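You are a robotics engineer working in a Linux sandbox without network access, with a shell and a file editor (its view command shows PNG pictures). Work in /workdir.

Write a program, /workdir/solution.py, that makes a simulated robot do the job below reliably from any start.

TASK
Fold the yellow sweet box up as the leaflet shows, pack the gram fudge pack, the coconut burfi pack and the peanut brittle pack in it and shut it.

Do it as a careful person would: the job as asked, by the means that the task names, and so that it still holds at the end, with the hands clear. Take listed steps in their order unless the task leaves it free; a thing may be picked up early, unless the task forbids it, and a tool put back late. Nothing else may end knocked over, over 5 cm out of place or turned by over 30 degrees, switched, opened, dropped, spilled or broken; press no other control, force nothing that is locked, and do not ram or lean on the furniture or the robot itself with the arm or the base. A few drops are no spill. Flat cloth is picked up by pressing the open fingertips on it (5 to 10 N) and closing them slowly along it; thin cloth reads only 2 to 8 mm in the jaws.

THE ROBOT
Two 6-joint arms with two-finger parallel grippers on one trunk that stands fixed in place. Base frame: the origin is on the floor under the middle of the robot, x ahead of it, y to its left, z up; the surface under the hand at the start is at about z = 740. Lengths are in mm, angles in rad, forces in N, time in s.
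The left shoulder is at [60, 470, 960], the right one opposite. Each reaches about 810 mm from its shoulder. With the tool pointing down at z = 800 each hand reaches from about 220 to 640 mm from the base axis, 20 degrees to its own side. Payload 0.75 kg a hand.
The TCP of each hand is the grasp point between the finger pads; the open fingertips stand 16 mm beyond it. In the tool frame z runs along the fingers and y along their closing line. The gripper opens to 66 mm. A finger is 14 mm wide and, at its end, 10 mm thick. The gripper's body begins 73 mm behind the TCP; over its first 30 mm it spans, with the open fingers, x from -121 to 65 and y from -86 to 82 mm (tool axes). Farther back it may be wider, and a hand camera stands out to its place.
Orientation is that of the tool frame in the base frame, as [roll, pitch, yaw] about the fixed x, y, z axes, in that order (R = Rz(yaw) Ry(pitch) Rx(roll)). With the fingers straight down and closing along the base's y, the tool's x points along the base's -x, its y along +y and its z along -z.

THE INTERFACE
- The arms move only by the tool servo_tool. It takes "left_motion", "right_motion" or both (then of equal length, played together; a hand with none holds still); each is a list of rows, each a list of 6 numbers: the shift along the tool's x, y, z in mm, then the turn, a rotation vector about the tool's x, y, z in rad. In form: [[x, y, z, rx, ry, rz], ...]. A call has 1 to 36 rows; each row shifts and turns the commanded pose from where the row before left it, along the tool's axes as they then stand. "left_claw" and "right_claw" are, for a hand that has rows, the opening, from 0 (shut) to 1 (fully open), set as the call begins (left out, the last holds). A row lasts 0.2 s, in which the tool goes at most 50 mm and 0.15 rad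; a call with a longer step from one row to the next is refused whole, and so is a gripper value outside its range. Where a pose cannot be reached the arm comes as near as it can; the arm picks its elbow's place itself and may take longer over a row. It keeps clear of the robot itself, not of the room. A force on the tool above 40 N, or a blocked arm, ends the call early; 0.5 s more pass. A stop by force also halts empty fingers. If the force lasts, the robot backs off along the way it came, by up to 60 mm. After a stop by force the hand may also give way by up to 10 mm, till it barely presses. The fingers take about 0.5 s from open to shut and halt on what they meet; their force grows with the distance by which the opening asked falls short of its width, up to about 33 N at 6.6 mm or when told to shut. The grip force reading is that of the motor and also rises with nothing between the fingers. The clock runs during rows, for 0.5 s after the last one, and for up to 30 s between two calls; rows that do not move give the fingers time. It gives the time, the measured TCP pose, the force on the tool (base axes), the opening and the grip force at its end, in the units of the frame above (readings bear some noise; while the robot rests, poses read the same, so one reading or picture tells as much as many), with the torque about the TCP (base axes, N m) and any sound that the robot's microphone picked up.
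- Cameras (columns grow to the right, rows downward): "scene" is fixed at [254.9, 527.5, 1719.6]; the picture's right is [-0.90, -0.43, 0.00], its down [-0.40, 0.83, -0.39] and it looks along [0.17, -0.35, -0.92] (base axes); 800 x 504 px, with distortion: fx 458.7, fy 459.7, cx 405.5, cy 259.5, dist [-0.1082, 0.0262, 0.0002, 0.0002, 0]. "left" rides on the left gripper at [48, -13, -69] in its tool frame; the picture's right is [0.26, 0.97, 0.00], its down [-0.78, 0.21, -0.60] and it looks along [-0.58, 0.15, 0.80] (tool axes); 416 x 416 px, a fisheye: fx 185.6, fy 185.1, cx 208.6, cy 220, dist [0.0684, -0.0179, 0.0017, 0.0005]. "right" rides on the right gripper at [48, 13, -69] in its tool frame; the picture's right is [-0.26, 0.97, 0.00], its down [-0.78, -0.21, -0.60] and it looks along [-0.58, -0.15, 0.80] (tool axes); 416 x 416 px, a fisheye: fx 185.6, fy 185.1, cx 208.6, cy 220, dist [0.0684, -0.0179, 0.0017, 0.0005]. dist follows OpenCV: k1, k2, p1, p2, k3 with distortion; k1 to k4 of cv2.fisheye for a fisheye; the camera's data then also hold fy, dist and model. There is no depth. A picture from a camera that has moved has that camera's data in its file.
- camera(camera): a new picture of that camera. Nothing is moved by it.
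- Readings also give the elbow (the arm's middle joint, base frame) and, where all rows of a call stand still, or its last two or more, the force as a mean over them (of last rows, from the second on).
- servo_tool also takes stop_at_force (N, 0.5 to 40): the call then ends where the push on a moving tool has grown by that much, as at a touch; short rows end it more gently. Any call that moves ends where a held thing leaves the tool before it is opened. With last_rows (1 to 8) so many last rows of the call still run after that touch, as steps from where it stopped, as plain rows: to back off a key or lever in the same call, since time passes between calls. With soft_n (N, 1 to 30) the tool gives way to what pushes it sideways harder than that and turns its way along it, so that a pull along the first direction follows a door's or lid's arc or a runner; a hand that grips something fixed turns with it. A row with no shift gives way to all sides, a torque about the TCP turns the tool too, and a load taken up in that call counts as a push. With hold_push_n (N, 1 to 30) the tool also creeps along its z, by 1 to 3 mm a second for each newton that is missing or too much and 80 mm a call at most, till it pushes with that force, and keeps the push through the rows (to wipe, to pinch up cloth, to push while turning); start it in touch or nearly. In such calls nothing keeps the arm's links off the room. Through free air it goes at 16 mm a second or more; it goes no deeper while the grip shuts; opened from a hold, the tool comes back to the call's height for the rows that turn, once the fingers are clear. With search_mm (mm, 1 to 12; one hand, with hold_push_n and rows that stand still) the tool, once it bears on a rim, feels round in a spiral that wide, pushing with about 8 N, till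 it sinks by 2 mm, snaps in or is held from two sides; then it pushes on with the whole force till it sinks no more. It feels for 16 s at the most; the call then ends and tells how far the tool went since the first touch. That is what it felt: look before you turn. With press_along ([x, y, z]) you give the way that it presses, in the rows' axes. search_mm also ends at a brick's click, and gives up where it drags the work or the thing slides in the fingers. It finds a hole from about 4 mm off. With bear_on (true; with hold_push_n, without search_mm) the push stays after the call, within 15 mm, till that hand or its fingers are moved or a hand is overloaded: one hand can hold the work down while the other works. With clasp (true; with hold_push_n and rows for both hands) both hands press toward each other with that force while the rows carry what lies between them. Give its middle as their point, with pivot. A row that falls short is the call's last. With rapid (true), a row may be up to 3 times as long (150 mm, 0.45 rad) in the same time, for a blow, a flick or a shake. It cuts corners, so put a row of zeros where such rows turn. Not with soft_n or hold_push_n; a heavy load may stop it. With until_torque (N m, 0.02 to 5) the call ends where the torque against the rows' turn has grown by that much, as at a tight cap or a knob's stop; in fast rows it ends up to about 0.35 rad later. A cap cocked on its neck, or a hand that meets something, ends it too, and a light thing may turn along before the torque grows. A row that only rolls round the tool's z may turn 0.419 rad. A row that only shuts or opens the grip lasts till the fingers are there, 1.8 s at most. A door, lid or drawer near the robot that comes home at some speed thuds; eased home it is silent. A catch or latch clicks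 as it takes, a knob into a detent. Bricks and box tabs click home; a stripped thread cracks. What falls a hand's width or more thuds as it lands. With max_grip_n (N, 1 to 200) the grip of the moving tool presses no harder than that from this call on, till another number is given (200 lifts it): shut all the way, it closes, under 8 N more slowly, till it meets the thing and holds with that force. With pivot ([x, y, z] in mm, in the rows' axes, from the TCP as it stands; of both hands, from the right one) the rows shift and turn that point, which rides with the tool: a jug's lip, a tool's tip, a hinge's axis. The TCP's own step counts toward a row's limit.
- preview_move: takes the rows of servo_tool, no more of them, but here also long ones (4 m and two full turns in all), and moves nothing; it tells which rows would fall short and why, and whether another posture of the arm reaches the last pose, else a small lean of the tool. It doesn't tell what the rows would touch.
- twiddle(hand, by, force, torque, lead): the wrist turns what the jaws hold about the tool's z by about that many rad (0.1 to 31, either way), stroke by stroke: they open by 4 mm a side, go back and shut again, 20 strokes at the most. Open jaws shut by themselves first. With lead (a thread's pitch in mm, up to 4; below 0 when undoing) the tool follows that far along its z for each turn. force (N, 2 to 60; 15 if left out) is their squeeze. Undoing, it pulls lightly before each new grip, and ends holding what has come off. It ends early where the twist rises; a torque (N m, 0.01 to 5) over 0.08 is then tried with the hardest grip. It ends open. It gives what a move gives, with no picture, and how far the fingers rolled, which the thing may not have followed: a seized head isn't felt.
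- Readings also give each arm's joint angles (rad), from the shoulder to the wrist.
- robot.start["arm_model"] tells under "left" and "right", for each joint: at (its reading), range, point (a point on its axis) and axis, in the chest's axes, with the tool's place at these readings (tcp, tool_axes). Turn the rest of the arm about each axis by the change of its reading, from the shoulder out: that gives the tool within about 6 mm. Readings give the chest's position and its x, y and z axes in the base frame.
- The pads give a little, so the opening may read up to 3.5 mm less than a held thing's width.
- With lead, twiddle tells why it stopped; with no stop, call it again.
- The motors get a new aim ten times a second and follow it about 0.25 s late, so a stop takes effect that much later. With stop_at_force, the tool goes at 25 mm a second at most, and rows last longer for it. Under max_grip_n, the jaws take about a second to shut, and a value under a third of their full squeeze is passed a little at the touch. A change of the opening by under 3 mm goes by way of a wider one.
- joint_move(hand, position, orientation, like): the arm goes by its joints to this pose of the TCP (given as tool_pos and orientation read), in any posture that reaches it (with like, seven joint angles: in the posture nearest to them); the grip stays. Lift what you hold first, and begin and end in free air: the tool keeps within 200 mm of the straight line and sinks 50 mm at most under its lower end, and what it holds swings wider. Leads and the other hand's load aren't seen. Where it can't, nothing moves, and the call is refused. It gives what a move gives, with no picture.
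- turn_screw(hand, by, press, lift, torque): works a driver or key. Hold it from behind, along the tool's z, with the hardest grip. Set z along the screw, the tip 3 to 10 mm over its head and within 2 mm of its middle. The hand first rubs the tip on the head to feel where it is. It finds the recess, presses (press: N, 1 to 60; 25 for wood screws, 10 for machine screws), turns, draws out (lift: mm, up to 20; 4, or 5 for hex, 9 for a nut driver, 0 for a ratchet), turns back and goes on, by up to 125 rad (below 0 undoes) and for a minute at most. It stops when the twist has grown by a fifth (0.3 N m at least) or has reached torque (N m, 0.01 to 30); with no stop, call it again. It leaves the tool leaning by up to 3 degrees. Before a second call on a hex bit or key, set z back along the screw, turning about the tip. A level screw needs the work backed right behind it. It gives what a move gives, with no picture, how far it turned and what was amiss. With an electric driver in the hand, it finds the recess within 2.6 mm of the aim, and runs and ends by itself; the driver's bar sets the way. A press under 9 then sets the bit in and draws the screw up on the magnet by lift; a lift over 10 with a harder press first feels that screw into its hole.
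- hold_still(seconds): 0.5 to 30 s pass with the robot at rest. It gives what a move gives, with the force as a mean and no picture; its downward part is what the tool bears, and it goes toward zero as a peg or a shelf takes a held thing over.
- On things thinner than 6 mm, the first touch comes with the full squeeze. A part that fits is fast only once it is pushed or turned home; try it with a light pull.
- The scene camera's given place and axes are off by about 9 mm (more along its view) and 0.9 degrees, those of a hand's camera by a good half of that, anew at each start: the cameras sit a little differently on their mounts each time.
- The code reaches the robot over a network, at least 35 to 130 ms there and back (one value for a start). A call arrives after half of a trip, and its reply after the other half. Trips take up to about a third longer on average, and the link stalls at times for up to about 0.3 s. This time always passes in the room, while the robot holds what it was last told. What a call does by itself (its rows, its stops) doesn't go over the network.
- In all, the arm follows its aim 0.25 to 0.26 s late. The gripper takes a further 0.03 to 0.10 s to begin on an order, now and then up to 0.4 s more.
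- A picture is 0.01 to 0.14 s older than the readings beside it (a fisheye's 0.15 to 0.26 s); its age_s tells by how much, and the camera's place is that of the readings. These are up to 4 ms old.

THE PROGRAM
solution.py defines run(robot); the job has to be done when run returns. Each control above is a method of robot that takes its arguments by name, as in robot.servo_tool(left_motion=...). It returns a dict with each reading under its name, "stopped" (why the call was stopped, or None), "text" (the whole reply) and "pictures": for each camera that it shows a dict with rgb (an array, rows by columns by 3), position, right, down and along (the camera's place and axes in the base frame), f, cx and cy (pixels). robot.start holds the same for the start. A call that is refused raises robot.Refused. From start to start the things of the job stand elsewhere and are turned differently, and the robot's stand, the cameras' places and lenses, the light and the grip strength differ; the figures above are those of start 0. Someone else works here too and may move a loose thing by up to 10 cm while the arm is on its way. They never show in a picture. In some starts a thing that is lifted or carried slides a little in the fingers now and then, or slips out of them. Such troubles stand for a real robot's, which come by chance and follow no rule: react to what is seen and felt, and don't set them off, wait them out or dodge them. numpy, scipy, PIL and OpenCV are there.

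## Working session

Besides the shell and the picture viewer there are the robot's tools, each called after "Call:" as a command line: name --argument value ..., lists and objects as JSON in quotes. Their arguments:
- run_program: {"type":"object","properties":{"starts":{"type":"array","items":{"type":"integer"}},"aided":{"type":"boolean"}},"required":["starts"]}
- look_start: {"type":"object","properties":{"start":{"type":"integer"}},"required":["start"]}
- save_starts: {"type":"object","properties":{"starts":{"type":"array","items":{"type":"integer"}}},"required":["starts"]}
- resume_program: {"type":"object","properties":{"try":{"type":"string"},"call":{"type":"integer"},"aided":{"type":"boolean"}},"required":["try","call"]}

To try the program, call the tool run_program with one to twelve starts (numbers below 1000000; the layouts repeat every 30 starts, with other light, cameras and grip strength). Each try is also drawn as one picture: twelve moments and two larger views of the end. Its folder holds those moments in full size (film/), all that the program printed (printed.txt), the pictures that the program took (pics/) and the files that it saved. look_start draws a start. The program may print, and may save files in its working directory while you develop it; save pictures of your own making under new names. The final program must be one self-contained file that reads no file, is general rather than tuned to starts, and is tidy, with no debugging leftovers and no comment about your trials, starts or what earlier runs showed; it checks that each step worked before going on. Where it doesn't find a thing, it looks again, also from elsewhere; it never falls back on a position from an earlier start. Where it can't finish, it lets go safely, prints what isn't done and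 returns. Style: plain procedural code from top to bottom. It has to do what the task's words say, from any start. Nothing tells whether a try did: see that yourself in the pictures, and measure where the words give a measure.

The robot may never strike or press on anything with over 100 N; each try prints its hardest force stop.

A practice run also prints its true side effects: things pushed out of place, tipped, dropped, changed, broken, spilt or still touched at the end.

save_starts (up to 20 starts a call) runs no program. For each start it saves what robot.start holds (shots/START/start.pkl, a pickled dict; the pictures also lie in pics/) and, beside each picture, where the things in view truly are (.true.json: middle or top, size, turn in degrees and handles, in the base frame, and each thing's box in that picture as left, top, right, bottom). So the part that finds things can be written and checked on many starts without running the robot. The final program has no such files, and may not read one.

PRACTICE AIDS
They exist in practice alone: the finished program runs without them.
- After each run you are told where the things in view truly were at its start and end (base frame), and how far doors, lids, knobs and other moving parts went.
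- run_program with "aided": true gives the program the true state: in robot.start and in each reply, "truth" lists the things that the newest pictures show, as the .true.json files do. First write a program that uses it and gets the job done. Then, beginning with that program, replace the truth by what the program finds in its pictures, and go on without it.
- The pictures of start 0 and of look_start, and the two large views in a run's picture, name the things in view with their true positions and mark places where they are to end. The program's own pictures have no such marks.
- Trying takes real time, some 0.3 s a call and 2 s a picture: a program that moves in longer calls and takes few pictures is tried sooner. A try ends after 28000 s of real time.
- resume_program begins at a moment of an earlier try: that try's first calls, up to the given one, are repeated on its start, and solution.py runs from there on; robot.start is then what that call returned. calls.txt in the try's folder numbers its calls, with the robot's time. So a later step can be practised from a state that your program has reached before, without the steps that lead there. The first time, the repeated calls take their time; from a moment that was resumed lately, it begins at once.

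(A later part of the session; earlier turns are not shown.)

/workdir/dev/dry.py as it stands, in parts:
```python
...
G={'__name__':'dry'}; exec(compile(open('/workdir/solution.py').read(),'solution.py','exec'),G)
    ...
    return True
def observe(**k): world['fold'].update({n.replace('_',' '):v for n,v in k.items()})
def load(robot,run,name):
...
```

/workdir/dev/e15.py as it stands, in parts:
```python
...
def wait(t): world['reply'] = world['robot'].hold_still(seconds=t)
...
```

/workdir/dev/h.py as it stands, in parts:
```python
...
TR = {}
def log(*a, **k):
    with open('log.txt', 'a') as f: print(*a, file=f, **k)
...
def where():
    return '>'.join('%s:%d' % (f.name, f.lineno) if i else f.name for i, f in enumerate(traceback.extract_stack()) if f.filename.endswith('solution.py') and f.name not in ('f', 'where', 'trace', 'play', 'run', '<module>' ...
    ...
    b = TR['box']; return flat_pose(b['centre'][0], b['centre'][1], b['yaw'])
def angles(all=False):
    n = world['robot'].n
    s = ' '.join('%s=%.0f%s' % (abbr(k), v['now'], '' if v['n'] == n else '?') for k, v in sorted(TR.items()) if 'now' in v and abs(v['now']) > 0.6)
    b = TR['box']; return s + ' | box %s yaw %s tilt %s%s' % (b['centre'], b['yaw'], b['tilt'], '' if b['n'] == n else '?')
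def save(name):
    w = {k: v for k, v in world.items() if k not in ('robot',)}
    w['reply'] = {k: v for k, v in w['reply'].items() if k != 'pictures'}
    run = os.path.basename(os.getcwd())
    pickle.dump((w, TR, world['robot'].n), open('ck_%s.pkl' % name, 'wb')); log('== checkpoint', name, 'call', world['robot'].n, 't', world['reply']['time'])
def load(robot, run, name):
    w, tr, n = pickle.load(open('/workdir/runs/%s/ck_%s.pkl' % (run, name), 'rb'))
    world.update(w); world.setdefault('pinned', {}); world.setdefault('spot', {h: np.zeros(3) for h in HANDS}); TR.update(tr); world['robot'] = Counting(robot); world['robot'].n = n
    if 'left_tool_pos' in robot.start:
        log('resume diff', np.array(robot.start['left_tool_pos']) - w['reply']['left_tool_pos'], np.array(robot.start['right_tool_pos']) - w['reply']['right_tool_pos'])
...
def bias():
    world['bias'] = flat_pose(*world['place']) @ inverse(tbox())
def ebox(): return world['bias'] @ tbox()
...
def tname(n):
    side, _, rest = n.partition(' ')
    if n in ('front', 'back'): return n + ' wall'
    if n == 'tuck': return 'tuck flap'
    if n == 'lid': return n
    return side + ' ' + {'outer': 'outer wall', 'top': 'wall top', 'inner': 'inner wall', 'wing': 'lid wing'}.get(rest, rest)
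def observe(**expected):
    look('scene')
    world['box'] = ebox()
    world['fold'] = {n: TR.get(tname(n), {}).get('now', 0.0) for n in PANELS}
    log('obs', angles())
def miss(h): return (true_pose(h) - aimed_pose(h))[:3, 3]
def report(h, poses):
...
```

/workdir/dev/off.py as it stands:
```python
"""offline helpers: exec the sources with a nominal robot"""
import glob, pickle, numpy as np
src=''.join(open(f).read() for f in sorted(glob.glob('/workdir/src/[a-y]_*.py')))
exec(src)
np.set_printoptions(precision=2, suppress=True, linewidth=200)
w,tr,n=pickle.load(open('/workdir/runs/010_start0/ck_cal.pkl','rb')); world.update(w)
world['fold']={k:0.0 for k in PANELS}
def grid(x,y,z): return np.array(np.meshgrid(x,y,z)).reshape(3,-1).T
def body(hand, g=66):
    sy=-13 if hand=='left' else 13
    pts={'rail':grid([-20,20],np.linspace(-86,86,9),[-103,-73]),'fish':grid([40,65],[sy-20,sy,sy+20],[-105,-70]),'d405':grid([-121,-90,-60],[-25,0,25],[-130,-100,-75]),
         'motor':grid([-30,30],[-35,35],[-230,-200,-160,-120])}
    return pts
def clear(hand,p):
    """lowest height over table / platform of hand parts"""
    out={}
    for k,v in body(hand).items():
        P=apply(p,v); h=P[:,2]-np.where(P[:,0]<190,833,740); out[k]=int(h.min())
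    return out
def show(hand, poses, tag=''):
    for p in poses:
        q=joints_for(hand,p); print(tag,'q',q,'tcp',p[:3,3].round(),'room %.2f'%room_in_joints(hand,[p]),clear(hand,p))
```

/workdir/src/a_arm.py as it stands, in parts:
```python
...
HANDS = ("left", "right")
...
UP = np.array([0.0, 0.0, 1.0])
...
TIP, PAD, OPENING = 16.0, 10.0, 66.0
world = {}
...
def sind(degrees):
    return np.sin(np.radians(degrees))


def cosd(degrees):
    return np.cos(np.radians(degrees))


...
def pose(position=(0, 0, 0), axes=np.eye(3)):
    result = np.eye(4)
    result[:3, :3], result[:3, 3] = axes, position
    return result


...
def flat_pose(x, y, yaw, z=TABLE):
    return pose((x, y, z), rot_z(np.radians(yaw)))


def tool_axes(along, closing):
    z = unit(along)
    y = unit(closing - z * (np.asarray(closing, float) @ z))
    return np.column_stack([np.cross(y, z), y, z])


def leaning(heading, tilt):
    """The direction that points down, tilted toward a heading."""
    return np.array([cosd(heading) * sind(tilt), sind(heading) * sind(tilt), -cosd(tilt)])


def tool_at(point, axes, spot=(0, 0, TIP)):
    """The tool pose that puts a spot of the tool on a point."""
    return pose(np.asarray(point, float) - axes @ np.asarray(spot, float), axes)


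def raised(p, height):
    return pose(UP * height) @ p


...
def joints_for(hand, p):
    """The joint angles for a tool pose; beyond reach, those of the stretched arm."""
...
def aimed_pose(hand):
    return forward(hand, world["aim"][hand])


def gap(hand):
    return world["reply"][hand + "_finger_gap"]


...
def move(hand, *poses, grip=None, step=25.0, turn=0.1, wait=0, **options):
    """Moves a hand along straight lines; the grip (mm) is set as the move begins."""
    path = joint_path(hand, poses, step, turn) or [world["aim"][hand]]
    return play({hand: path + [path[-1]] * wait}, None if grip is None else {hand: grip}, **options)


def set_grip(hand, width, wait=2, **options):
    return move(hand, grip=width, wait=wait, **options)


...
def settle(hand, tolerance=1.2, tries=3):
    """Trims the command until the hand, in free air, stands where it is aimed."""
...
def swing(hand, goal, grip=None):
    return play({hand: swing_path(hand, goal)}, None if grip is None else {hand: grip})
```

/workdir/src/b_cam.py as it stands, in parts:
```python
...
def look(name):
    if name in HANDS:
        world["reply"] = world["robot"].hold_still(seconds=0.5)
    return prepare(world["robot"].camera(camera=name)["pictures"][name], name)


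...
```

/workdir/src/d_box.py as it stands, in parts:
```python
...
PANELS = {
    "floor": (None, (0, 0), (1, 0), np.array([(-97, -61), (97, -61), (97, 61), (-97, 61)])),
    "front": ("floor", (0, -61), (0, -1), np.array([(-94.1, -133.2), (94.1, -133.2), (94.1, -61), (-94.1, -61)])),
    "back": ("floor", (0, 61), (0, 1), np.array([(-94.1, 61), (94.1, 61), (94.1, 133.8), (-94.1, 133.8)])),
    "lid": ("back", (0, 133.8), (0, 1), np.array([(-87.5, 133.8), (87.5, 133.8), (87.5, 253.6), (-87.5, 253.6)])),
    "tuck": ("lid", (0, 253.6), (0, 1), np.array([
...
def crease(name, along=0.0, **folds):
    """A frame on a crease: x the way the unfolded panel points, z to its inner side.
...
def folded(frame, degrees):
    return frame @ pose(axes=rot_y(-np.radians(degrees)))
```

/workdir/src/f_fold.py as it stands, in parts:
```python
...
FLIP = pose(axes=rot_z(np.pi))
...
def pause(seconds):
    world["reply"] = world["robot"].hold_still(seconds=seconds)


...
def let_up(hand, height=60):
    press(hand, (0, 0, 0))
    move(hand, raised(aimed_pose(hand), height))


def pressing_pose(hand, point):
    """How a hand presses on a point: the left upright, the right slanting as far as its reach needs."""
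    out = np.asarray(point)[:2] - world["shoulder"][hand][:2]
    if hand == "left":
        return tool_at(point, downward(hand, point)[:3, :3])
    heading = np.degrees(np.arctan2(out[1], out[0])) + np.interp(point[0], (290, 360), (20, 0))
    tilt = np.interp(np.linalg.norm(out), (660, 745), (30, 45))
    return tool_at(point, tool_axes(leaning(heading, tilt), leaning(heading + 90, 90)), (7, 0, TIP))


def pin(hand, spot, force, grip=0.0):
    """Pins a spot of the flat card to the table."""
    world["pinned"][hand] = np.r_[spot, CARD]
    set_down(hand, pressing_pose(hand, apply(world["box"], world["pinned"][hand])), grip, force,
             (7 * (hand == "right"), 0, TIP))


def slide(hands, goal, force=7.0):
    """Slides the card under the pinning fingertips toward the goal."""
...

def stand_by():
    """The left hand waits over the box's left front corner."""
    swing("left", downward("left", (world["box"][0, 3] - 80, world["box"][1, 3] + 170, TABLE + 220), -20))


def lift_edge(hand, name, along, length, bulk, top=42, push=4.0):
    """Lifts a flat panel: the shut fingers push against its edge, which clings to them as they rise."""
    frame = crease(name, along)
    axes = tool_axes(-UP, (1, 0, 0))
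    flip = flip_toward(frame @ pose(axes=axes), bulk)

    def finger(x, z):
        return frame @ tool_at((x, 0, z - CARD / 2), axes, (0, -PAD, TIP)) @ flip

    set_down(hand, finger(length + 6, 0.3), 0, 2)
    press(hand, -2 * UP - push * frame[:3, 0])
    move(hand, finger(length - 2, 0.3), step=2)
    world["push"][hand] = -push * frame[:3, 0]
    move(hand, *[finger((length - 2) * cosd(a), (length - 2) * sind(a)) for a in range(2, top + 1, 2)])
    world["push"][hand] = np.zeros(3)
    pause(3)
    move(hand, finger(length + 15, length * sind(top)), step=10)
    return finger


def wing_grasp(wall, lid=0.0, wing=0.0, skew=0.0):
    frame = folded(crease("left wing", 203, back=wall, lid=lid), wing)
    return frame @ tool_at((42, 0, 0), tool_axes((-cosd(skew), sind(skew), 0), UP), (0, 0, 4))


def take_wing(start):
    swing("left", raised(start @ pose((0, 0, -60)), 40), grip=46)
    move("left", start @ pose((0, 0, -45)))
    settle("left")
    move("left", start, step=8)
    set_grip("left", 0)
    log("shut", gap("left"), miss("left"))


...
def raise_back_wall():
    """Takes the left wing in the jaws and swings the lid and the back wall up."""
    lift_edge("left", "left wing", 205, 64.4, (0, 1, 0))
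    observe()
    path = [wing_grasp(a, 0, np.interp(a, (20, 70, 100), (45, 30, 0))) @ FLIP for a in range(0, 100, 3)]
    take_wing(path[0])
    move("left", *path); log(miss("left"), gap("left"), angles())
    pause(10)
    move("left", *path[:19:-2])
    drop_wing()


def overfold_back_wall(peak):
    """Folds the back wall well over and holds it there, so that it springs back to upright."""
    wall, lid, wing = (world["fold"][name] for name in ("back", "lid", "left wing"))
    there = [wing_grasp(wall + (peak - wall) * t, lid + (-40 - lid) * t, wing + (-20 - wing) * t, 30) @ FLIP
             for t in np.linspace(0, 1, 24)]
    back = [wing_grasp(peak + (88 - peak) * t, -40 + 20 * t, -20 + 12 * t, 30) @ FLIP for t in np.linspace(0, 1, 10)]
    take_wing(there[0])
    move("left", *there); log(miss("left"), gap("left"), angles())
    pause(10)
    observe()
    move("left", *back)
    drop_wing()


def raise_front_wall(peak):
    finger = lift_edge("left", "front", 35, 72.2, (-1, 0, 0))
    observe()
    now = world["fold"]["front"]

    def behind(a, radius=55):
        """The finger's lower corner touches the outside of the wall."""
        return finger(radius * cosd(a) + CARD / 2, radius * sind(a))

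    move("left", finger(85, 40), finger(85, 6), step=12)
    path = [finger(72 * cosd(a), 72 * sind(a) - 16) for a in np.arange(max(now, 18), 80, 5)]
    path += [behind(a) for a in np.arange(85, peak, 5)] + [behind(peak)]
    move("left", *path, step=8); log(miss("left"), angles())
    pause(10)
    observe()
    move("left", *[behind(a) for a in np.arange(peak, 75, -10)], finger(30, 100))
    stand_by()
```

View /workdir/tmp/m.png

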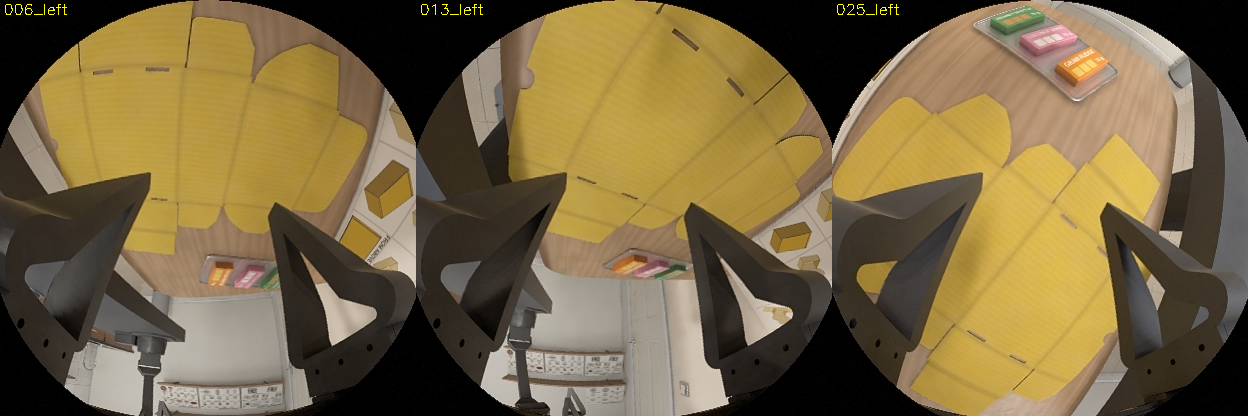

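```bash
cd /workdir
python3 - <<'EOF'
s=open('/workdir/src/f_fold.py').read()
old=s[s.index('def stand_by'):s.index('def lift_edge')]
new='''def viewpoint(x, y):
    """The left hand upright over a point of the box, given as if its left side faced the left."""
    s = facing()
    return world["box"] @ tool_at((s * x, y, 170), tool_axes(-UP, (0, -s, 0)))


def facing():
    """1 while the box's lid is away from the robot, -1 when the box is turned round."""
    return 1.0 if world["box"][0, 1] > 0 else -1.0


def stand_by():
    swing("left", viewpoint(-110, -50), grip=OPENING)


def look_round(y=0.0):
    pictures = []
    for p in (viewpoint(50, y - 90), viewpoint(-110, y - 50)):
        swing("left", p, grip=OPENING)
        pictures.append(look("left"))
    return pictures


'''
s=s.replace(old,new)
s=s.replace('''64.4, (0, 1, 0))
    observe()
    path = [wing_grasp(a, 0, np.interp(a, (20, 70, 100), (45, 30, 0))) @ FLIP for a in range(0, 100, 3)]''','''64.4, (0, 1, 0))
    move("left", raised(aimed_pose("left"), 100))
    observe(200)
    path = [wing_grasp(a, np.interp(a, (60, 120), (0, -20)), np.interp(a, (20, 70, 120), (45, 30, -10)), 10)
            for a in range(0, 121, 3)]''')
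s=s.replace("move(\"left\", *path[:19:-2])","move(\"left\", *path[:22:-2])")
s=s.replace(", 30) @ FLIP",", 30)")
s=s.replace('''    pause(10)
    observe()
''','''    pause(10)
''')
s=s.replace('''72.2, (-1, 0, 0))
    observe()''','''72.2, (-1, 0, 0))
    move("left", raised(aimed_pose("left"), 100))
    observe(front=20)''').replace('move("left", finger(85, 40), finger(85, 6), step=12)','swing("left", finger(85, 110), grip=0)\n    move("left", finger(85, 40), finger(85, 6), step=12)')
open('/workdir/src/f_fold.py','w').write(s)
s=open('/workdir/dev/h.py').read()
old=s[s.index('def observe'):s.index('def miss')]
new='''NOBS = [0]
def truth_state():
    return ebox(), {n: TR.get(tname(n), {}).get('now', 0.0) for n in PANELS}
def observe(y=0.0, **expected):
    before = (world.get('box'), dict(world.get('fold', {})))
    if 'box' not in world: world['box'] = ebox()
    n0 = world['robot'].n
    pics = look_round(y) + [look('scene')]
    world['box'], world['fold'] = truth_state()
    fresh = {n: TR.get(tname(n), {}).get('n', -1) > n0 for n in PANELS}
    NOBS[0] += 1
    pickle.dump(dict(pics=[{k: v for k, v in p.items() if k not in ('smooth', 'bright', 'yellow')} for p in pics], before=before, box=world['box'], fold=world['fold'], fresh=fresh,
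                     cal={k: world[k] for k in ('offset', 'mount', 'shoulder')}, where=where(), expected=expected), open('obs_%02d.pkl' % NOBS[0], 'wb'))
    log('obs%d' % NOBS[0], angles(n0))
'''
s=s.replace(old,new)
s=s.replace("def angles(all=False):\n    n = world['robot'].n","def angles(n=None):\n    n = world['robot'].n - 1 if n is None else n").replace("'' if v['n'] == n else '?'","'' if v['n'] > n else '?'").replace("'' if b['n'] == n else '?'","'' if b['n'] > n else '?'")
s=s.replace("b['centre'], b['yaw'], b['tilt']","[int(v) for v in b['centre']], int(b['yaw']), b['tilt']")
open('/workdir/dev/h.py','w').write(s)
s=open('/workdir/dev/dry.py').read()
s=s.replace("def observe(**k): world","def observe(y=0.0,**k): G['look_round'](y); world")
open('/workdir/dev/dry.py','w').write(s)
EOF
cat > dev/e17.py <<'EOF'
def run(robot):
    load(robot, '010_start0', 'cal'); look('scene'); bias(); observe()
    pin('right', (215, 30), 7); pin('left', (0, 190), 7); slide(HANDS, flat_pose(340, 320, -87)); let_up('left'); let_up('right', 20)
    pin('right', (225, 0), 18, OPENING); observe(200)
    raise_back_wall(); let_up('right', 30); observe(back=65, left_wing=8)
    pin('left', (50, -10), 10); slide(['left'], pose((435 - world['box'][0, 3], 320 - world['box'][1, 3], 0)) @ world['box'], 10); let_up('left', 130); observe()
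    pin('right', (225, 0), 18, OPENING); observe()
    overfold_back_wall(150); observe(back=87, lid=-20, left_wing=-8)
    raise_front_wall(150); observe(front=87)
    save('walls')
EOF
./b dev/e17.py; python3 dev/dry.py
```

```text
left pin:709>set_down:685:275 room 0.44 {'d405/right wing': 7}
left pin:709>set_down:687:275 room 0.42 {'d405/right wing': 5}
left slide:725 room 0.43 {'d405/right wing': 1, 'd405/lid': 1, 'rail/lid': 1, 'motor/lid': 3}
left slide:727 room 0.60 {'rail/lid': 2, 'd405/lid': 5, 'motor/lid': 3}
left slide:730 room 0.60 {'rail/lid': 2, 'd405/lid': 5, 'motor/lid': 3}
left let_up:693:275 room 0.65 {'d405/right wing': 8}
left overfold_back_wall:822>drop_wing:794:275 room 0.07 {}
dry ok
```

```bash
cd /workdir; sed -i 's/return tool_at(point, downward(hand, point)\[:3, :3\])/return tool_at(point, tool_axes(-UP, (-1, 0, 0)))/' src/f_fold.py; sed -i "s/(50, -10)/(50, -30)/" dev/e17.py; ./b dev/e17.py; python3 dev/dry.py
```

```text
left slide:725 room 0.40 {'rail/lid': 1, 'fish/right wing': 6, 'd405/lid': 8}
left slide:727 room 0.56 {'rail/lid': 3, 'fish/right wing': 6, 'd405/lid': 8}
left slide:730 room 0.56 {'rail/lid': 3, 'fish/right wing': 6, 'd405/lid': 8}
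left overfold_back_wall:822>drop_wing:794:275 room 0.07 {}
dry ok
```

Call:
resume_program --try "010_start0" --call 46 --aided true

```text
start 0: the program crashed; ended at 250 s after 116 calls; force stops 0; side effects: sweet box right inner is still touched; picture: runs/033_start0/film.png
truly, at the start (base frame, mm): yellow sweet box middle [347.0, 310.0, 741.0], turned -107.0 degrees; gram fudge pack middle [419.0, -28.0, 753.0], turned -109.0 degrees; yellow sweet box inside top [351.0, 309.0, 742.0], turned -107.0 degrees; coconut burfi pack middle [489.0, -54.0, 753.0], turned -114.0 degrees; peanut brittle pack middle [559.0, -81.0, 753.0], turned -110.0 degrees; yellow sweet box back wall middle [440.0, 282.0, 741.0], turned to -0.0 degrees (shut 90.0, open 0.0); yellow sweet box front wall middle [254.0, 338.0, 741.0], turned to 0.0 degrees (shut 90.0, open 0.0); yellow sweet box left outer wall middle [385.0, 438.0, 741.0], turned to -0.0 degrees (shut 90.0, open 0.0); yellow sweet box left back ear middle [474.0, 399.0, 741.0], turned to 0.0 degrees (shut 90.0, open 0.0); yellow sweet box left front ear middle [290.0, 454.0, 741.0], turned to -0.0 degrees (shut 90.0, open 0.0); yellow sweet box left wall top middle [397.0, 476.0, 741.0], turned to 0.0 degrees (shut 90.0, open 0.0); yellow sweet box right outer wall middle [309.0, 182.0, 741.0], turned to 0.0 degrees (shut 90.0, open 0.0); yellow sweet box right back ear middle [404.0, 166.0, 741.0], turned to 0.0 degrees (shut 90.0, open 0.0); yellow sweet box right front ear middle [220.0, 221.0, 741.0], turned to -0.0 degrees (shut 90.0, open 0.0); yellow sweet box left inner wall middle [408.0, 512.0, 741.0], turned to 0.0 degrees (shut 90.0, open 0.0); yellow sweet box lid middle [532.0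, 255.0, 741.0], turned to -0.0 degrees (shut 90.0, open 0.0)
truly, at the end (base frame, mm): yellow sweet box middle [425.0, 315.0, 741.0], turned -90.0 degrees; gram fudge pack middle [419.0, -28.0, 753.0], turned -109.0 degrees; yellow sweet box inside top [429.0, 315.0, 743.0], turned -90.0 degrees; coconut burfi pack middle [489.0, -54.0, 753.0], turned -114.0 degrees; peanut brittle pack middle [559.0, -81.0, 753.0], turned -110.0 degrees; yellow sweet box right inner wall middle [425.0, 104.0, 741.0], turned to 0.3 degrees (shut 90.0, open 0.0); yellow sweet box right wall top middle [425.0, 142.0, 741.0], turned to -0.3 degrees (shut 90.0, open 0.0); yellow sweet box right outer wall middle [425.0, 181.0, 741.0], turned to -0.0 degrees (shut 90.0, open 0.0); yellow sweet box right back ear middle [509.0, 193.0, 768.0], turned to 0.1 degrees (shut 90.0, open 0.0); yellow sweet box right front ear middle [329.0, 193.0, 742.0], turned to 0.6 degrees (shut 90.0, open 0.0); small steel tray middle [489.0, -54.0, 744.0], turned -111.0 degrees; yellow sweet box left front ear middle [329.0, 437.0, 742.0], turned to 0.5 degrees (shut 90.0, open 0.0); yellow sweet box left outer wall middle [425.0, 449.0, 741.0], turned to 0.0 degrees (shut 90.0, open 0.0); yellow sweet box left wall top middle [425.0, 488.0, 741.0], turned to -0.1 degrees (shut 90.0, open 0.0); yellow sweet box right lid wing middle [573.0, 200.0, 842.0], turned to 0.3 degrees (shut 90.0, open 0.0); yellow sweet box left back ear middle [509.0, 437.0, 768.0], turned to 0.1 degrees (shut 90.0, open 0.0)
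truly, parts that move: yellow sweet box back wall turns from 90 (shut) to 0 (open) degrees: -0 at the start, -0 to 66.4 on the way, 49.6 at the end; yellow sweet box front wall turns from 90 (shut) to 0 (open) degrees: 0 at the start, 0 to 0.2 on the way, 0.2 at the end; yellow sweet box left outer wall turns from 90 (shut) to 0 (open) degrees: -0 at the start, -0 to 1 on the way, 0 at the end; yellow sweet box left back ear turns from 90 (shut) to 0 (open) degrees: 0 at the start, 0 to 0.1 on the way, 0.1 at the end; yellow sweet box left front ear turns from 90 (shut) to 0 (open) degrees: -0 at the start, -0 to 0.9 on the way, 0.5 at the end; yellow sweet box left wall top turns from 90 (shut) to 0 (open) degrees: 0 at the start, -0.1 to 0 on the way, -0.1 at the end; yellow sweet box right outer wall turns from 90 (shut) to 0 (open) degrees: 0 at the start, -3.4 to 0.6 on the way, -0 at the end; yellow sweet box right back ear turns from 90 (shut) to 0 (open) degrees: 0 at the start, 0 to 0.2 on the way, 0.1 at the end
Traceback (most recent call last):
  File "solution.py", line 945, in run
    overfold_back_wall(150); observe(back=87, lid=-20, left_wing=-8)
    ~~~~~~~~~~~~~~~~~~^^^^^
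  File "solution.py", line 818, in overfold_back_wall
    take_wing(there[0])
    ~~~~~~~~~^^^^^^^^^^
  File "solution.py", line 783, in take_wing
    swing("left", raised(start @ pose((0, 0, -60)), 40), grip=46)
    ~~~~~^^^^^^^^^^^^^^^^^^^^^^^^^^^^^^^^^^^^^^^^^^^^^^^^^^^^^^^^
  File "solution.py", line 320, in swing
    return play({hand: swing_path(hand, goal)}, None if grip is None else {hand: grip})
                       ~~~~~~~~~~^^^^^^^^^^^^
  File "solution.py", line 312, in swing_path
    raise Trouble(f"the {hand} arm cannot reach where it is needed")
<run_path>.Trouble: the left arm cannot reach where it is needed
```

```bash
cd /workdir; ./lastlog 300
```

```text
## /workdir/runs/033_start0
resume diff [-0.2  0.3  0.3] [-0.3  0.5  0.2]
obs1  | box [347, 310, 741] yaw -107 tilt 0
obs2  | box [346, 322, 741] yaw -92 tilt 0
obs3 llw=32 | box [350, 320, 741] yaw -93 tilt 0
shut 1.5 [ 0.7 -0.6  1.6]
[1.3 2.5 5.3] 1.5 llw=-10 low=1 lid=-9 riw=2 row=-3 rwt=1 | box [344, 320, 743] yaw -92 tilt 1
obs4 bw=56 lfe=1 llw=7 lid=1 | box [345, 322, 741] yaw -92 tilt 0
obs5 bw=50 llw=6 lid=-1 | box [427, 318, 741] yaw -90 tilt 0
obs6 bw=50 llw=6? lid=-1 | box [425, 315, 741] yaw -90 tilt 0
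    swing("left", raised(start @ pose((0, 0, -60)), 40), grip=46)
    ~~~~~^^^^^^^^^^^^^^^^^^^^^^^^^^^^^^^^^^^^^^^^^^^^^^^^^^^^^^^^
  File "solution.py", line 320, in swing
    return play({hand: swing_path(hand, goal)}, None if grip is None else {hand: grip})
                       ~~~~~~~~~~^^^^^^^^^^^^
  File "solution.py", line 312, in swing_path
    raise Trouble(f"the {hand} arm cannot reach where it is needed")
<run_path>.Trouble: the left arm cannot reach where it is needed
```

```bash
cd /workdir
python3 - <<'EOF'
s=open('/workdir/src/f_fold.py').read()
old=s[s.index('def wing_grasp'):s.index('def take_wing')]
new='''def wing_grasp(wall, lid=0.0, wing=0.0, skew=25.0):
    frame = folded(crease("left wing", 174, back=wall, lid=lid), wing)
    return frame @ tool_at((28, 0, 0), tool_axes((-cosd(skew), sind(skew), 0), UP), (0, 0, 7))


'''
s=s.replace(old,new)
open('/workdir/src/f_fold.py','w').write(s)
EOF
cat > tmp/t1.py <<'EOF'
exec(open('/workdir/dev/off.py').read())
for pl in [(285,310,-87),(345,310,-90),(285,405,-87)]:
    world['box']=flat_pose(*pl); print(pl)
    show('left',[wing_grasp(0,0,45),wing_grasp(45,0,40),wing_grasp(90,-10,0),wing_grasp(125,-20,-20),wing_grasp(157,-25,-30),wing_grasp(88,-40,-25)])
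EOF
python3 tmp/t1.py
```

```text
(285, 310, -87)
 q [-0.19  0.88  1.47  0.62  1.48  2.53] tcp [456. 431. 765.] room 0.30 {'rail': 5, 'fish': 27, 'd405': 73, 'motor': 68}
 q [-0.3   0.34  2.18  0.98  1.    1.65] tcp [406. 430. 838.] room 0.84 {'rail': 94, 'fish': 148, 'd405': 83, 'motor': 151}
 q [-0.47  0.45  2.19  0.95  1.41  0.63] tcp [347. 435. 856.] room 0.73 {'rail': 113, 'fish': 175, 'd405': 34, 'motor': 133}
 q [-0.46  0.39  2.31  0.81  1.35  0.08] tcp [298. 431. 845.] room 0.74 {'rail': 103, 'fish': 171, 'd405': 34, 'motor': 130}
 q [-0.52  0.32  2.56  0.89  1.06 -0.57] tcp [257. 426. 813.] room 0.49 {'rail': -14, 'fish': 133, 'd405': 40, 'motor': 110}
 q [-0.3   0.92  1.61  0.79  1.96  1.07] tcp [382. 434. 836.] room 0.19 {'rail': 32, 'fish': 111, 'd405': -10, 'motor': 57}
(345, 310, -90)
 q [-0.14  1.09  1.01  0.61  1.69  2.67] tcp [522. 422. 765.] room 0.09 {'rail': 5, 'fish': 27, 'd405': 73, 'motor': 68}
 q [-0.23  0.49  1.89  0.93  1.07  1.78] tcp [472. 424. 838.] room 0.69 {'rail': 94, 'fish': 148, 'd405': 83, 'motor': 151}
 q [-0.37  0.58  1.92  0.96  1.48  0.77] tcp [413. 432. 856.] room 0.60 {'rail': 113, 'fish': 175, 'd405': 34, 'motor': 133}
 q [-0.36  0.51  2.04  0.83  1.43  0.21] tcp [364. 430. 845.] room 0.67 {'rail': 103, 'fish': 171, 'd405': 34, 'motor': 130}
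 q [-0.39  0.41  2.31  0.89  1.13 -0.42] tcp [323. 427. 813.] room 0.74 {'rail': 57, 'fish': 133, 'd405': 40, 'motor': 110}
 q [-0.24  1.08  1.22  0.89  2.11  1.27] tcp [448. 429. 836.] room 0.04 {'rail': 32, 'fish': 111, 'd405': -10, 'motor': 57}
(285, 405, -87)
 q [-0.38  0.95  1.31  0.49  1.63  2.46] tcp [456. 526. 765.] room 0.23 {'rail': 5, 'fish': 27, 'd405': 73, 'motor': 68}
 q [-0.55  0.42  2.02  0.81  1.17  1.6 ] tcp [406. 525. 838.] room 0.76 {'rail': 94, 'fish': 148, 'd405': 83, 'motor': 151}
 q [-0.69  0.55  1.98  0.75  1.57  0.64] tcp [347. 530. 856.] room 0.58 {'rail': 113, 'fish': 175, 'd405': 34, 'motor': 133}
 q [-0.71  0.49  2.1   0.6   1.51  0.06] tcp [298. 526. 845.] room 0.64 {'rail': 103, 'fish': 171, 'd405': 34, 'motor': 130}
 q [-0.81  0.4   2.34  0.61  1.22 -0.54] tcp [257. 521. 813.] room 0.71 {'rail': -14, 'fish': 133, 'd405': 40, 'motor': 110}
 q [-0.49  1.    1.42  0.63  2.13  1.06] tcp [382. 529. 836.] room 0.02 {'rail': 32, 'fish': 111, 'd405': -10, 'motor': 57}
```

```bash
cd /workdir; cat > tmp/t1.py <<'EOF'
exec(open('/workdir/dev/off.py').read())
for pl in [(285,310,-87),(350,405,-92)]:
    world['box']=flat_pose(*pl); print(pl)
    show('left',[wing_grasp(*k,12) for k in [(0,0,48),(45,0,40),(90,-10,15),(135,-20,-20),(72,0,15)]])
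for pl in [(435,310,-90),(435,405,-90)]:
    world['box']=flat_pose(*pl); print(pl)
    show('left',[wing_grasp(*k,25)@T for k,T in [((65,0,5),pose((0,0,-50))),((65,0,5),np.eye(4)),((155,-15,-28),np.eye(4)),((88,-35,5),np.eye(4)),((88,-18,0),pose((0,0,-50)))]])
EOF
python3 tmp/t1.py
```

```text
(285, 310, -87)
 q [-0.21  0.74  1.7   0.72  1.2   2.46] tcp [454. 430. 767.] room 0.44 {'rail': 19, 'fish': 45, 'd405': 73, 'motor': 85}
 q [-0.37  0.35  2.31  1.29  0.99  1.32] tcp [405. 431. 838.] room 0.74 {'rail': 82, 'fish': 144, 'd405': 56, 'motor': 131}
 q [-0.59  0.49  2.39  1.21  1.41  0.42] tcp [338. 434. 856.] room 0.66 {'rail': 100, 'fish': 166, 'd405': 15, 'motor': 111}
 q [-0.52  0.54  2.3   0.82  1.44 -0.2 ] tcp [281. 430. 835.] room 0.64 {'rail': 67, 'fish': 149, 'd405': 6, 'motor': 95}
 q [-0.53  0.52  2.28  1.21  1.4   0.65] tcp [366. 436. 852.] room 0.66 {'rail': 88, 'fish': 158, 'd405': 15, 'motor': 107}
(350, 405, -92)
 q [-0.32  1.01  1.1   0.57  1.55  2.54] tcp [529. 510. 767.] room 0.17 {'rail': 19, 'fish': 45, 'd405': 73, 'motor': 85}
 q [-0.49  0.58  1.83  1.02  1.2   1.53] tcp [480. 515. 838.] room 0.60 {'rail': 82, 'fish': 144, 'd405': 56, 'motor': 131}
 q [-0.66  0.68  1.88  1.04  1.6   0.69] tcp [414. 524. 856.] room 0.50 {'rail': 100, 'fish': 166, 'd405': 15, 'motor': 111}
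 q [-0.6   0.73  1.79  0.67  1.72 -0.04] tcp [357. 525. 835.] room 0.43 {'rail': 67, 'fish': 149, 'd405': 6, 'motor': 95}
 q [-0.6   0.73  1.75  1.05  1.61  0.9 ] tcp [442. 523. 852.] room 0.45 {'rail': 88, 'fish': 158, 'd405': 15, 'motor': 107}
(435, 310, -90)
 q [-0.35  0.93  1.12  0.97  1.74  1.41] tcp [548. 477. 868.] room 0.25 {'rail': 106, 'fish': 175, 'd405': 51, 'motor': 139}
 q [-0.27  0.91  1.25  1.    1.63  1.36] tcp [542. 432. 847.] room 0.27 {'rail': 85, 'fish': 154, 'd405': 30, 'motor': 118}
 q [-0.34  0.53  2.07  1.    1.16 -0.43] tcp [407. 428. 812.] room 0.65 {'rail': 48, 'fish': 125, 'd405': 47, 'motor': 106}
 q [-0.28  0.91  1.27  0.97  1.71  1.53] tcp [522. 432. 850.] room 0.27 {'rail': 72, 'fish': 145, 'd405': 38, 'motor': 113}
 q [-0.37  0.87  1.25  0.94  1.76  1.24] tcp [521. 477. 874.] room 0.31 {'rail': 116, 'fish': 184, 'd405': 52, 'motor': 144}
(435, 405, -90)
 q [-0.51  1.11  0.76  0.93  1.97  1.48] tcp [548. 572. 868.] room 0.07 {'rail': 106, 'fish': 175, 'd405': 51, 'motor': 139}
 q [-0.44  1.03  1.    0.92  1.82  1.38] tcp [542. 527. 847.] room 0.15 {'rail': 85, 'fish': 154, 'd405': 30, 'motor': 118}
 q [-0.56  0.61  1.9   0.81  1.32 -0.43] tcp [407. 523. 812.] room 0.57 {'rail': 48, 'fish': 125, 'd405': 47, 'motor': 106}
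 q [-0.44  1.02  1.02  0.89  1.9   1.55] tcp [522. 527. 850.] room 0.16 {'rail': 72, 'fish': 145, 'd405': 38, 'motor': 113}
 q [-0.52  1.02  0.93  0.88  1.97  1.28] tcp [521. 572. 874.] room 0.16 {'rail': 116, 'fish': 184, 'd405': 52, 'motor': 144}
```

```bash
cd /workdir; python3 - <<'EOF'
s=open('/workdir/src/f_fold.py').read()
old=s[s.index('def wing_grasp'):s.index('def raise_front_wall')]
new='''def wing_grasp(wall, lid, wing):
    frame = folded(crease("left wing", 174, back=wall, lid=lid), wing)
    return frame @ tool_at((28, 0, 0), tool_axes((-cosd(20), sind(20), 0), UP), (0, 0, 7))


def bend_back(start, stages):
    """Takes the left wing in the jaws and leads back wall, lid and wing through stages: their angles and a wait."""
    swing("left", raised(wing_grasp(*start) @ pose((0, 0, -55)), 30), grip=46)
    move("left", wing_grasp(*start) @ pose((0, 0, -45)))
    settle("left")
    move("left", wing_grasp(*start), step=8)
    set_grip("left", 0)
    log("shut", gap("left"), miss("left"))
    for *goal, wait in stages:
        move("left", *[wing_grasp(*angles) for angles in np.linspace(start, goal, 12)[1:]])
        if wait:
            pause(wait); log(miss("left"), gap("left"), angles())
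        start = goal
    set_grip("left", 46)
    move("left", aimed_pose("left") @ pose((0, 0, -50)))
    move("left", raised(aimed_pose("left"), 40))
    stand_by()


def raise_back_wall():
    lift_edge("left", "left wing", 205, 64.4, (0, 1, 0))
    move("left", raised(aimed_pose("left"), 100))
    observe(200)
    bend_back((0, 0, 52), [(45, 0, 40, 0), (90, -10, 15, 0), (135, -20, -25, 10), (72, 0, 10, 0)])


def overfold_back_wall(peak):
    """Folds the back wall well over and holds it there, so that it springs back to upright."""
    start = [world["fold"][name] for name in ("back", "lid", "left wing")]
    bend_back(start, [(peak, -15, -30, 10), (90, -38, 0, 8), (88, -18, -5, 0)])


'''
s=s.replace(old,new).replace("for angles in np","for turns in np").replace("wing_grasp(*angles)","wing_grasp(*turns)")
open('/workdir/src/f_fold.py','w').write(s)
EOF
sed -i "s/back=65/back=70/; s/overfold_back_wall(150)/overfold_back_wall(157)/" dev/e17.py; ./b dev/e17.py; python3 dev/dry.py;  python3 dev/dry.py 285 400 -87
```

```text
left slide:725 room 0.40 {'rail/lid': 0, 'fish/right wing': 1, 'd405/lid': 1, 'motor/lid': 10}
left slide:727 room 0.56 {'rail/lid': 1, 'fish/right wing': 1, 'd405/lid': 1, 'motor/lid': 10}
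left slide:730 room 0.56 {'rail/lid': 1, 'fish/right wing': 1, 'd405/lid': 1, 'motor/lid': 10}
left overfold_back_wall:811>bend_back:791:275 room 0.23 {'rail/left wing': 10, 'd405/ground': 15}
dry ok
right pin:709>set_down:685:275 room 0.01 {}
TROUBLE the right arm cannot reach where it is needed ['run:929', 'pin:709', 'set_down:687', 'move:274', 'joint_path:225']
[ 1.1  1.2  0.7  0.2  0.6 -0.4] [325. 182. 764.]
[ 1.1  1.2  0.7  0.2  0.6 -0.4] [325. 182. 761.]
[ 1.1  1.2  0.7  0.2  0.6 -0.4] [325. 182. 758.]
[ 1.1  1.2  0.7  0.2  0.6 -0.4] [325. 182. 758.]
```

Call:
resume_program --try "010_start0" --call 46 --aided true

```text
start 0: the program ran to its end; ended at 225 s after 96 calls; force stops 1, the hardest at 40 N; side effects: sweet box is still touched; picture: runs/034_start0/film.png
truly, at the start (base frame, mm): yellow sweet box middle [347.0, 310.0, 741.0], turned -107.0 degrees; gram fudge pack middle [419.0, -28.0, 753.0], turned -109.0 degrees; yellow sweet box inside top [351.0, 309.0, 742.0], turned -107.0 degrees; coconut burfi pack middle [489.0, -54.0, 753.0], turned -114.0 degrees; peanut brittle pack middle [559.0, -81.0, 753.0], turned -110.0 degrees; yellow sweet box back wall middle [440.0, 282.0, 741.0], turned to -0.0 degrees (shut 90.0, open 0.0); yellow sweet box front wall middle [254.0, 338.0, 741.0], turned to 0.0 degrees (shut 90.0, open 0.0); yellow sweet box left outer wall middle [385.0, 438.0, 741.0], turned to -0.0 degrees (shut 90.0, open 0.0); yellow sweet box left back ear middle [474.0, 399.0, 741.0], turned to 0.0 degrees (shut 90.0, open 0.0); yellow sweet box left front ear middle [290.0, 454.0, 741.0], turned to -0.0 degrees (shut 90.0, open 0.0); yellow sweet box left wall top middle [397.0, 476.0, 741.0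], turned to 0.0 degrees (shut 90.0, open 0.0); yellow sweet box right outer wall middle [309.0, 182.0, 741.0], turned to 0.0 degrees (shut 90.0, open 0.0); yellow sweet box right back ear middle [404.0, 166.0, 741.0], turned to 0.0 degrees (shut 90.0, open 0.0); yellow sweet box right front ear middle [220.0, 221.0, 741.0], turned to -0.0 degrees (shut 90.0, open 0.0); yellow sweet box left inner wall middle [408.0, 512.0, 741.0], turned to 0.0 degrees (shut 90.0, open 0.0); yellow sweet box lid middle [532.0, 255.0, 741.0], turned to -0.0 degrees (shut 90.0, open 0.0)
truly, at the end (base frame, mm): yellow sweet box middle [402.0, 319.0, 741.0], turned -93.0 degrees; gram fudge pack middle [419.0, -28.0, 753.0], turned -109.0 degrees; yellow sweet box inside top [406.0, 319.0, 742.0], turned -93.0 degrees; coconut burfi pack middle [489.0, -54.0, 753.0], turned -114.0 degrees; peanut brittle pack middle [559.0, -81.0, 753.0], turned -110.0 degrees; yellow sweet box right inner wall middle [392.0, 108.0, 741.0], turned to 0.1 degrees (shut 90.0, open 0.0); yellow sweet box right wall top middle [394.0, 147.0, 741.0], turned to -0.1 degrees (shut 90.0, open 0.0); yellow sweet box front wall middle [305.0, 324.0, 741.0], turned to 0.2 degrees (shut 90.0, open 0.0); yellow sweet box right outer wall middle [396.0, 186.0, 741.0], turned to 0.1 degrees (shut 90.0, open 0.0); yellow sweet box right front ear middle [301.0, 202.0, 742.0], turned to 1.0 degrees (shut 90.0, open 0.0); yellow sweet box back wall middle [481.0, 315.0, 773.0], turned to 61.5 degrees (shut 90.0, open 0.0); yellow sweet box right back ear middle [474.0, 194.0, 772.0], turned to 0.2 degrees (shut 90.0, open 0.0); yellow sweet box lid middle [517.0, 314.0, 862.0], turned to 10.0 degrees (shut 90.0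, open 0.0); yellow sweet box left outer wall middle [408.0, 453.0, 741.0], turned to 0.1 degrees (shut 90.0, open 0.0); yellow sweet box left front ear middle [312.0, 445.0, 741.0], turned to 0.0 degrees (shut 90.0, open 0.0); yellow sweet box right lid wing middle [512.0, 199.0, 862.0], turned to 0.2 degrees (shut 90.0, open 0.0)
truly, parts that move: yellow sweet box back wall turns from 90 (shut) to 0 (open) degrees: -0 at the start, -0 to 128.9 on the way, 61.5 at the end; yellow sweet box front wall turns from 90 (shut) to 0 (open) degrees: 0 at the start, 0 to 0.2 on the way, 0.2 at the end; yellow sweet box left outer wall turns from 90 (shut) to 0 (open) degrees: -0 at the start, -0 to 0.1 on the way, 0.1 at the end; yellow sweet box left back ear turns from 90 (shut) to 0 (open) degrees: 0 at the start, 0 to 0.1 on the way, 0.1 at the end; yellow sweet box left front ear turns from 90 (shut) to 0 (open) degrees: -0 at the start, -0 to -0 on the way, 0 at the end; yellow sweet box left wall top turns from 90 (shut) to 0 (open) degrees: 0 at the start, 0 to 0 on the way, 0 at the end; yellow sweet box right outer wall turns from 90 (shut) to 0 (open) degrees: 0 at the start, -0.1 to 1.3 on the way, 0.1 at the end; yellow sweet box right back ear turns from 90 (shut) to 0 (open) degrees: 0 at the start, 0 to 0.3 on the way, 0.2 at the end
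```

```bash
cd /workdir; ./lastlog 300; cat > tmp/t2.py <<'EOF'
exec(open('/workdir/dev/off.py').read())
for D in (620,660,690,720,740):
    print(D,[ (t,)+tuple(np.round(joints_for('right',tool_at((60,-470+D,742),tool_axes(leaning(90,t),leaning(180,90)),(7,0,16)))[[1,2,4]],2).tolist()) for t in (30,36,42,48)])
EOF
python3 tmp/t2.py
```

```text
## /workdir/runs/034_start0
resume diff [-0.2  0.3  0.3] [-0.3  0.5  0.2]
obs1  | box [347, 310, 741] yaw -107 tilt 0
obs2  | box [346, 321, 741] yaw -92 tilt 0
obs3 llw=32 | box [350, 319, 741] yaw -93 tilt 0
shut 1.6 [1.  1.5 5.7]
[0.8 4.4 5.9] 1.7 bw=129? llw=-26 lid=-11 rfe=1? | box [346, 319, 741] yaw -92 tilt 0
obs4 bw=59 llw=36 lid=10 rfe=1 | box [347, 321, 741] yaw -92 tilt 0
  STOP 142 stopped in row 10 (left hand): the force on the tool passed its limit at 40 N (the reading slide:725
620 [(30, 0.89, 1.28, 0.45), (36, 0.86, 1.39, 0.26), (42, 0.85, 1.49, 0.07), (48, 0.84, 1.56, 0.11)]
660 [(30, 1.03, 0.99, 0.6), (36, 0.98, 1.13, 0.4), (42, 0.95, 1.25, 0.2), (48, 0.94, 1.34, 0.02)]
690 [(30, 1.19, 0.67, 0.76), (36, 1.1, 0.89, 0.53), (42, 1.06, 1.03, 0.32), (48, 1.03, 1.15, 0.13)]
720 [(30, 1.42, 0.2, 1.0), (36, 1.3, 0.47, 0.74), (42, 1.19, 0.74, 0.47), (48, 1.15, 0.9, 0.26)]
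740 [(30, 1.42, 0.2, 1.0), (36, 1.44, 0.2, 0.88), (42, 1.37, 0.38, 0.66), (48, 1.25, 0.68, 0.37)]
```

```bash
cd /workdir; ./tr 112 142 | sed 's/raise_back_wall>//; s/ | box.*//' | cut -c1-150
```

```text
112 l bend_back>settle 1 tip [-126.1 184.8 45.2] miss [-0.5 -1.5 -4.3] F [-2.8 16. -5.7] g 46.3 llw=31
113 l bend_back>settle 1 tip [-126.6 186.4 49.4] miss [-1. 0. -0.1] F [-0.2 -1.6 -6.] g 46.3 llw=31
114 l bend_back 6 tip [-105.3 173. 22.] miss [-5.8 1.8 5.9] F [-5.8 15.5 -2.2] g 46.3 llw=31
115 l bend_back>set_grip 3 tip [-101.1 172. 21.8] miss [-1.5 0.9 5.7] F [-2.9 7.5 0.] g 1.6 llw=52
116 l bend_back 11 tip [-102.8 136. 88.7] miss [-2.4 0.3 1.4] F [-3.6 10.8 -5.5] g 1.6 bw=36 llw=39 lid=9 rfe=1 riw=1 row=1
117 l bend_back 11 tip [-109.1 71.9 114.] miss [-3.7 3.1 2.9] F [-5.2 5.5 5.3] g 1.6 bw=81 llw=16 rfe=1 row=1
118 l bend_back 11 tip [-110. 9.4 95.5] miss [-4.7 1.8 6.2] F [-13.8 6.5 1.3] g 1.7 bw=129 llw=-25 lid=-10 rfe=1?
120 l bend_back 11 tip [-110. 95.4 107.2] miss [-4.7 -2.4 0.8] F [-4.8 -7.1 4.6] g 1.6 bw=69 llw=10 lid=3 rfe=1
121 l bend_back>set_grip 3 tip [-103.5 95.1 106.8] miss [1.7 -1.6 0.4] F [2.1 -7.2 3.9] g 46.3 bw=69 llw=4 lid=1 rfe=1
122 l bend_back 2 tip [-148.6 94.1 125.1] miss [2.9 -0.9 -0.1] F [0.9 -0.4 -5.4] g 46.3 bw=69? llw=4 lid=1 rfe=1
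123 l bend_back 2 tip [-151.8 93.3 164.4] miss [-0.3 -1.6 -0.8] F [0.9 -0.6 -5.8] g 46.3 bw=69? llw=4 lid=1 rfe=1
124 l bend_back>stand_by>swing 13 tip [-108.5 -45.3 170.6] miss [2.2 -0.2 0.6] F [0.3 8.6 -0.9] g 65.8 bw=69? llw=37 lid=1? rfe=1
125 r let_up>press 6 tip [215.4 15.3 10.1] miss [-5.8 0.8 4.9] F [5.1 -2.4 -1.7] g 65.8 bw=69? llw=36 lid=1? rfe=1
126 r let_up 2 tip [216.7 14.8 33.] miss [-4.6 0.3 -2.2] F [-12.1 4.6 -6.] g 65.8 bw=69? llw=36 lid=1? rfe=1
127 l observe>look_round>swing 6 tip [49.2 -86.6 166.] miss [-1. 1.3 -4.] F [-4.9 -4.6 -1.3] g 65.8 bw=59 llw=36? lid=10 rfe=1
130 l observe>look_round>swing 6 tip [-110.8 -45.2 168.5] miss [-1.8 -0.2 -1.5] F [1.5 8.1 -0.6] g 65.8 bw=59? llw=36 lid=10? rfe=1
134 l pin>set_down>swing 7 tip [50.5 -32.7 61.4] miss [0.5 -2.6 -0.2] F [-5. -5.1 2.4] g 0.1 bw=59 llw=36? lid=10 rfe=1
135 l pin>set_down 3 tip [52.4 -30.9 7.1] miss [2.5 -0.9 -0.5] F [1.2 2.2 3.4] g 0.1 bw=59 llw=36? lid=10 rfe=1
136 l pin>set_down>settle 1 tip [49.1 -27.8 7.7] miss [-0.9 2.1 0.1] F [3.6 4.2 -6.5] g 0.1 bw=59 llw=36? lid=10 rfe=1
137 l pin>set_down>settle 1 tip [50.9 -29.1 8.3] miss [0.9 0.9 0.7] F [3.1 6.1 -7.2] g 0.1 bw=59 llw=36? lid=10 rfe=1
138 l pin>set_down>settle 1 tip [49.9 -30.4 7.8] miss [-0.2 -0.4 0.2] F [3.5 6.9 -6.] g 0.1 bw=59 llw=36? lid=10 rfe=1
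139 l pin>set_down 2 tip [49.6 -31.8 2.7] miss [-0.4 -1.8 1.1] F [-1.5 -0.3 14.2] g 0.1 bw=59 llw=36? lid=10 rfe=1
140 l pin>set_down>press 4 tip [49.6 -31.8 2.5] miss [-0.4 -1.8 0.9] F [-0.4 -0.8 21.6] g 0.1 bw=59 llw=36? lid=10 rfe=1
141 l slide>press 2 tip [49.5 -32.3 2.5] miss [-0.6 -1.3 0.9] F [0.7 -9.9 20.9] g 0.1 bw=59 llw=36? lid=10 rfe=1
142 l slide 12 tip [48.4 -23.8 2.9] miss [-1.5 -28.6 1.3] F [2.8 5.5 2.6] g 0.2 bw=62 llw=36? lid=10 rfe=1
```

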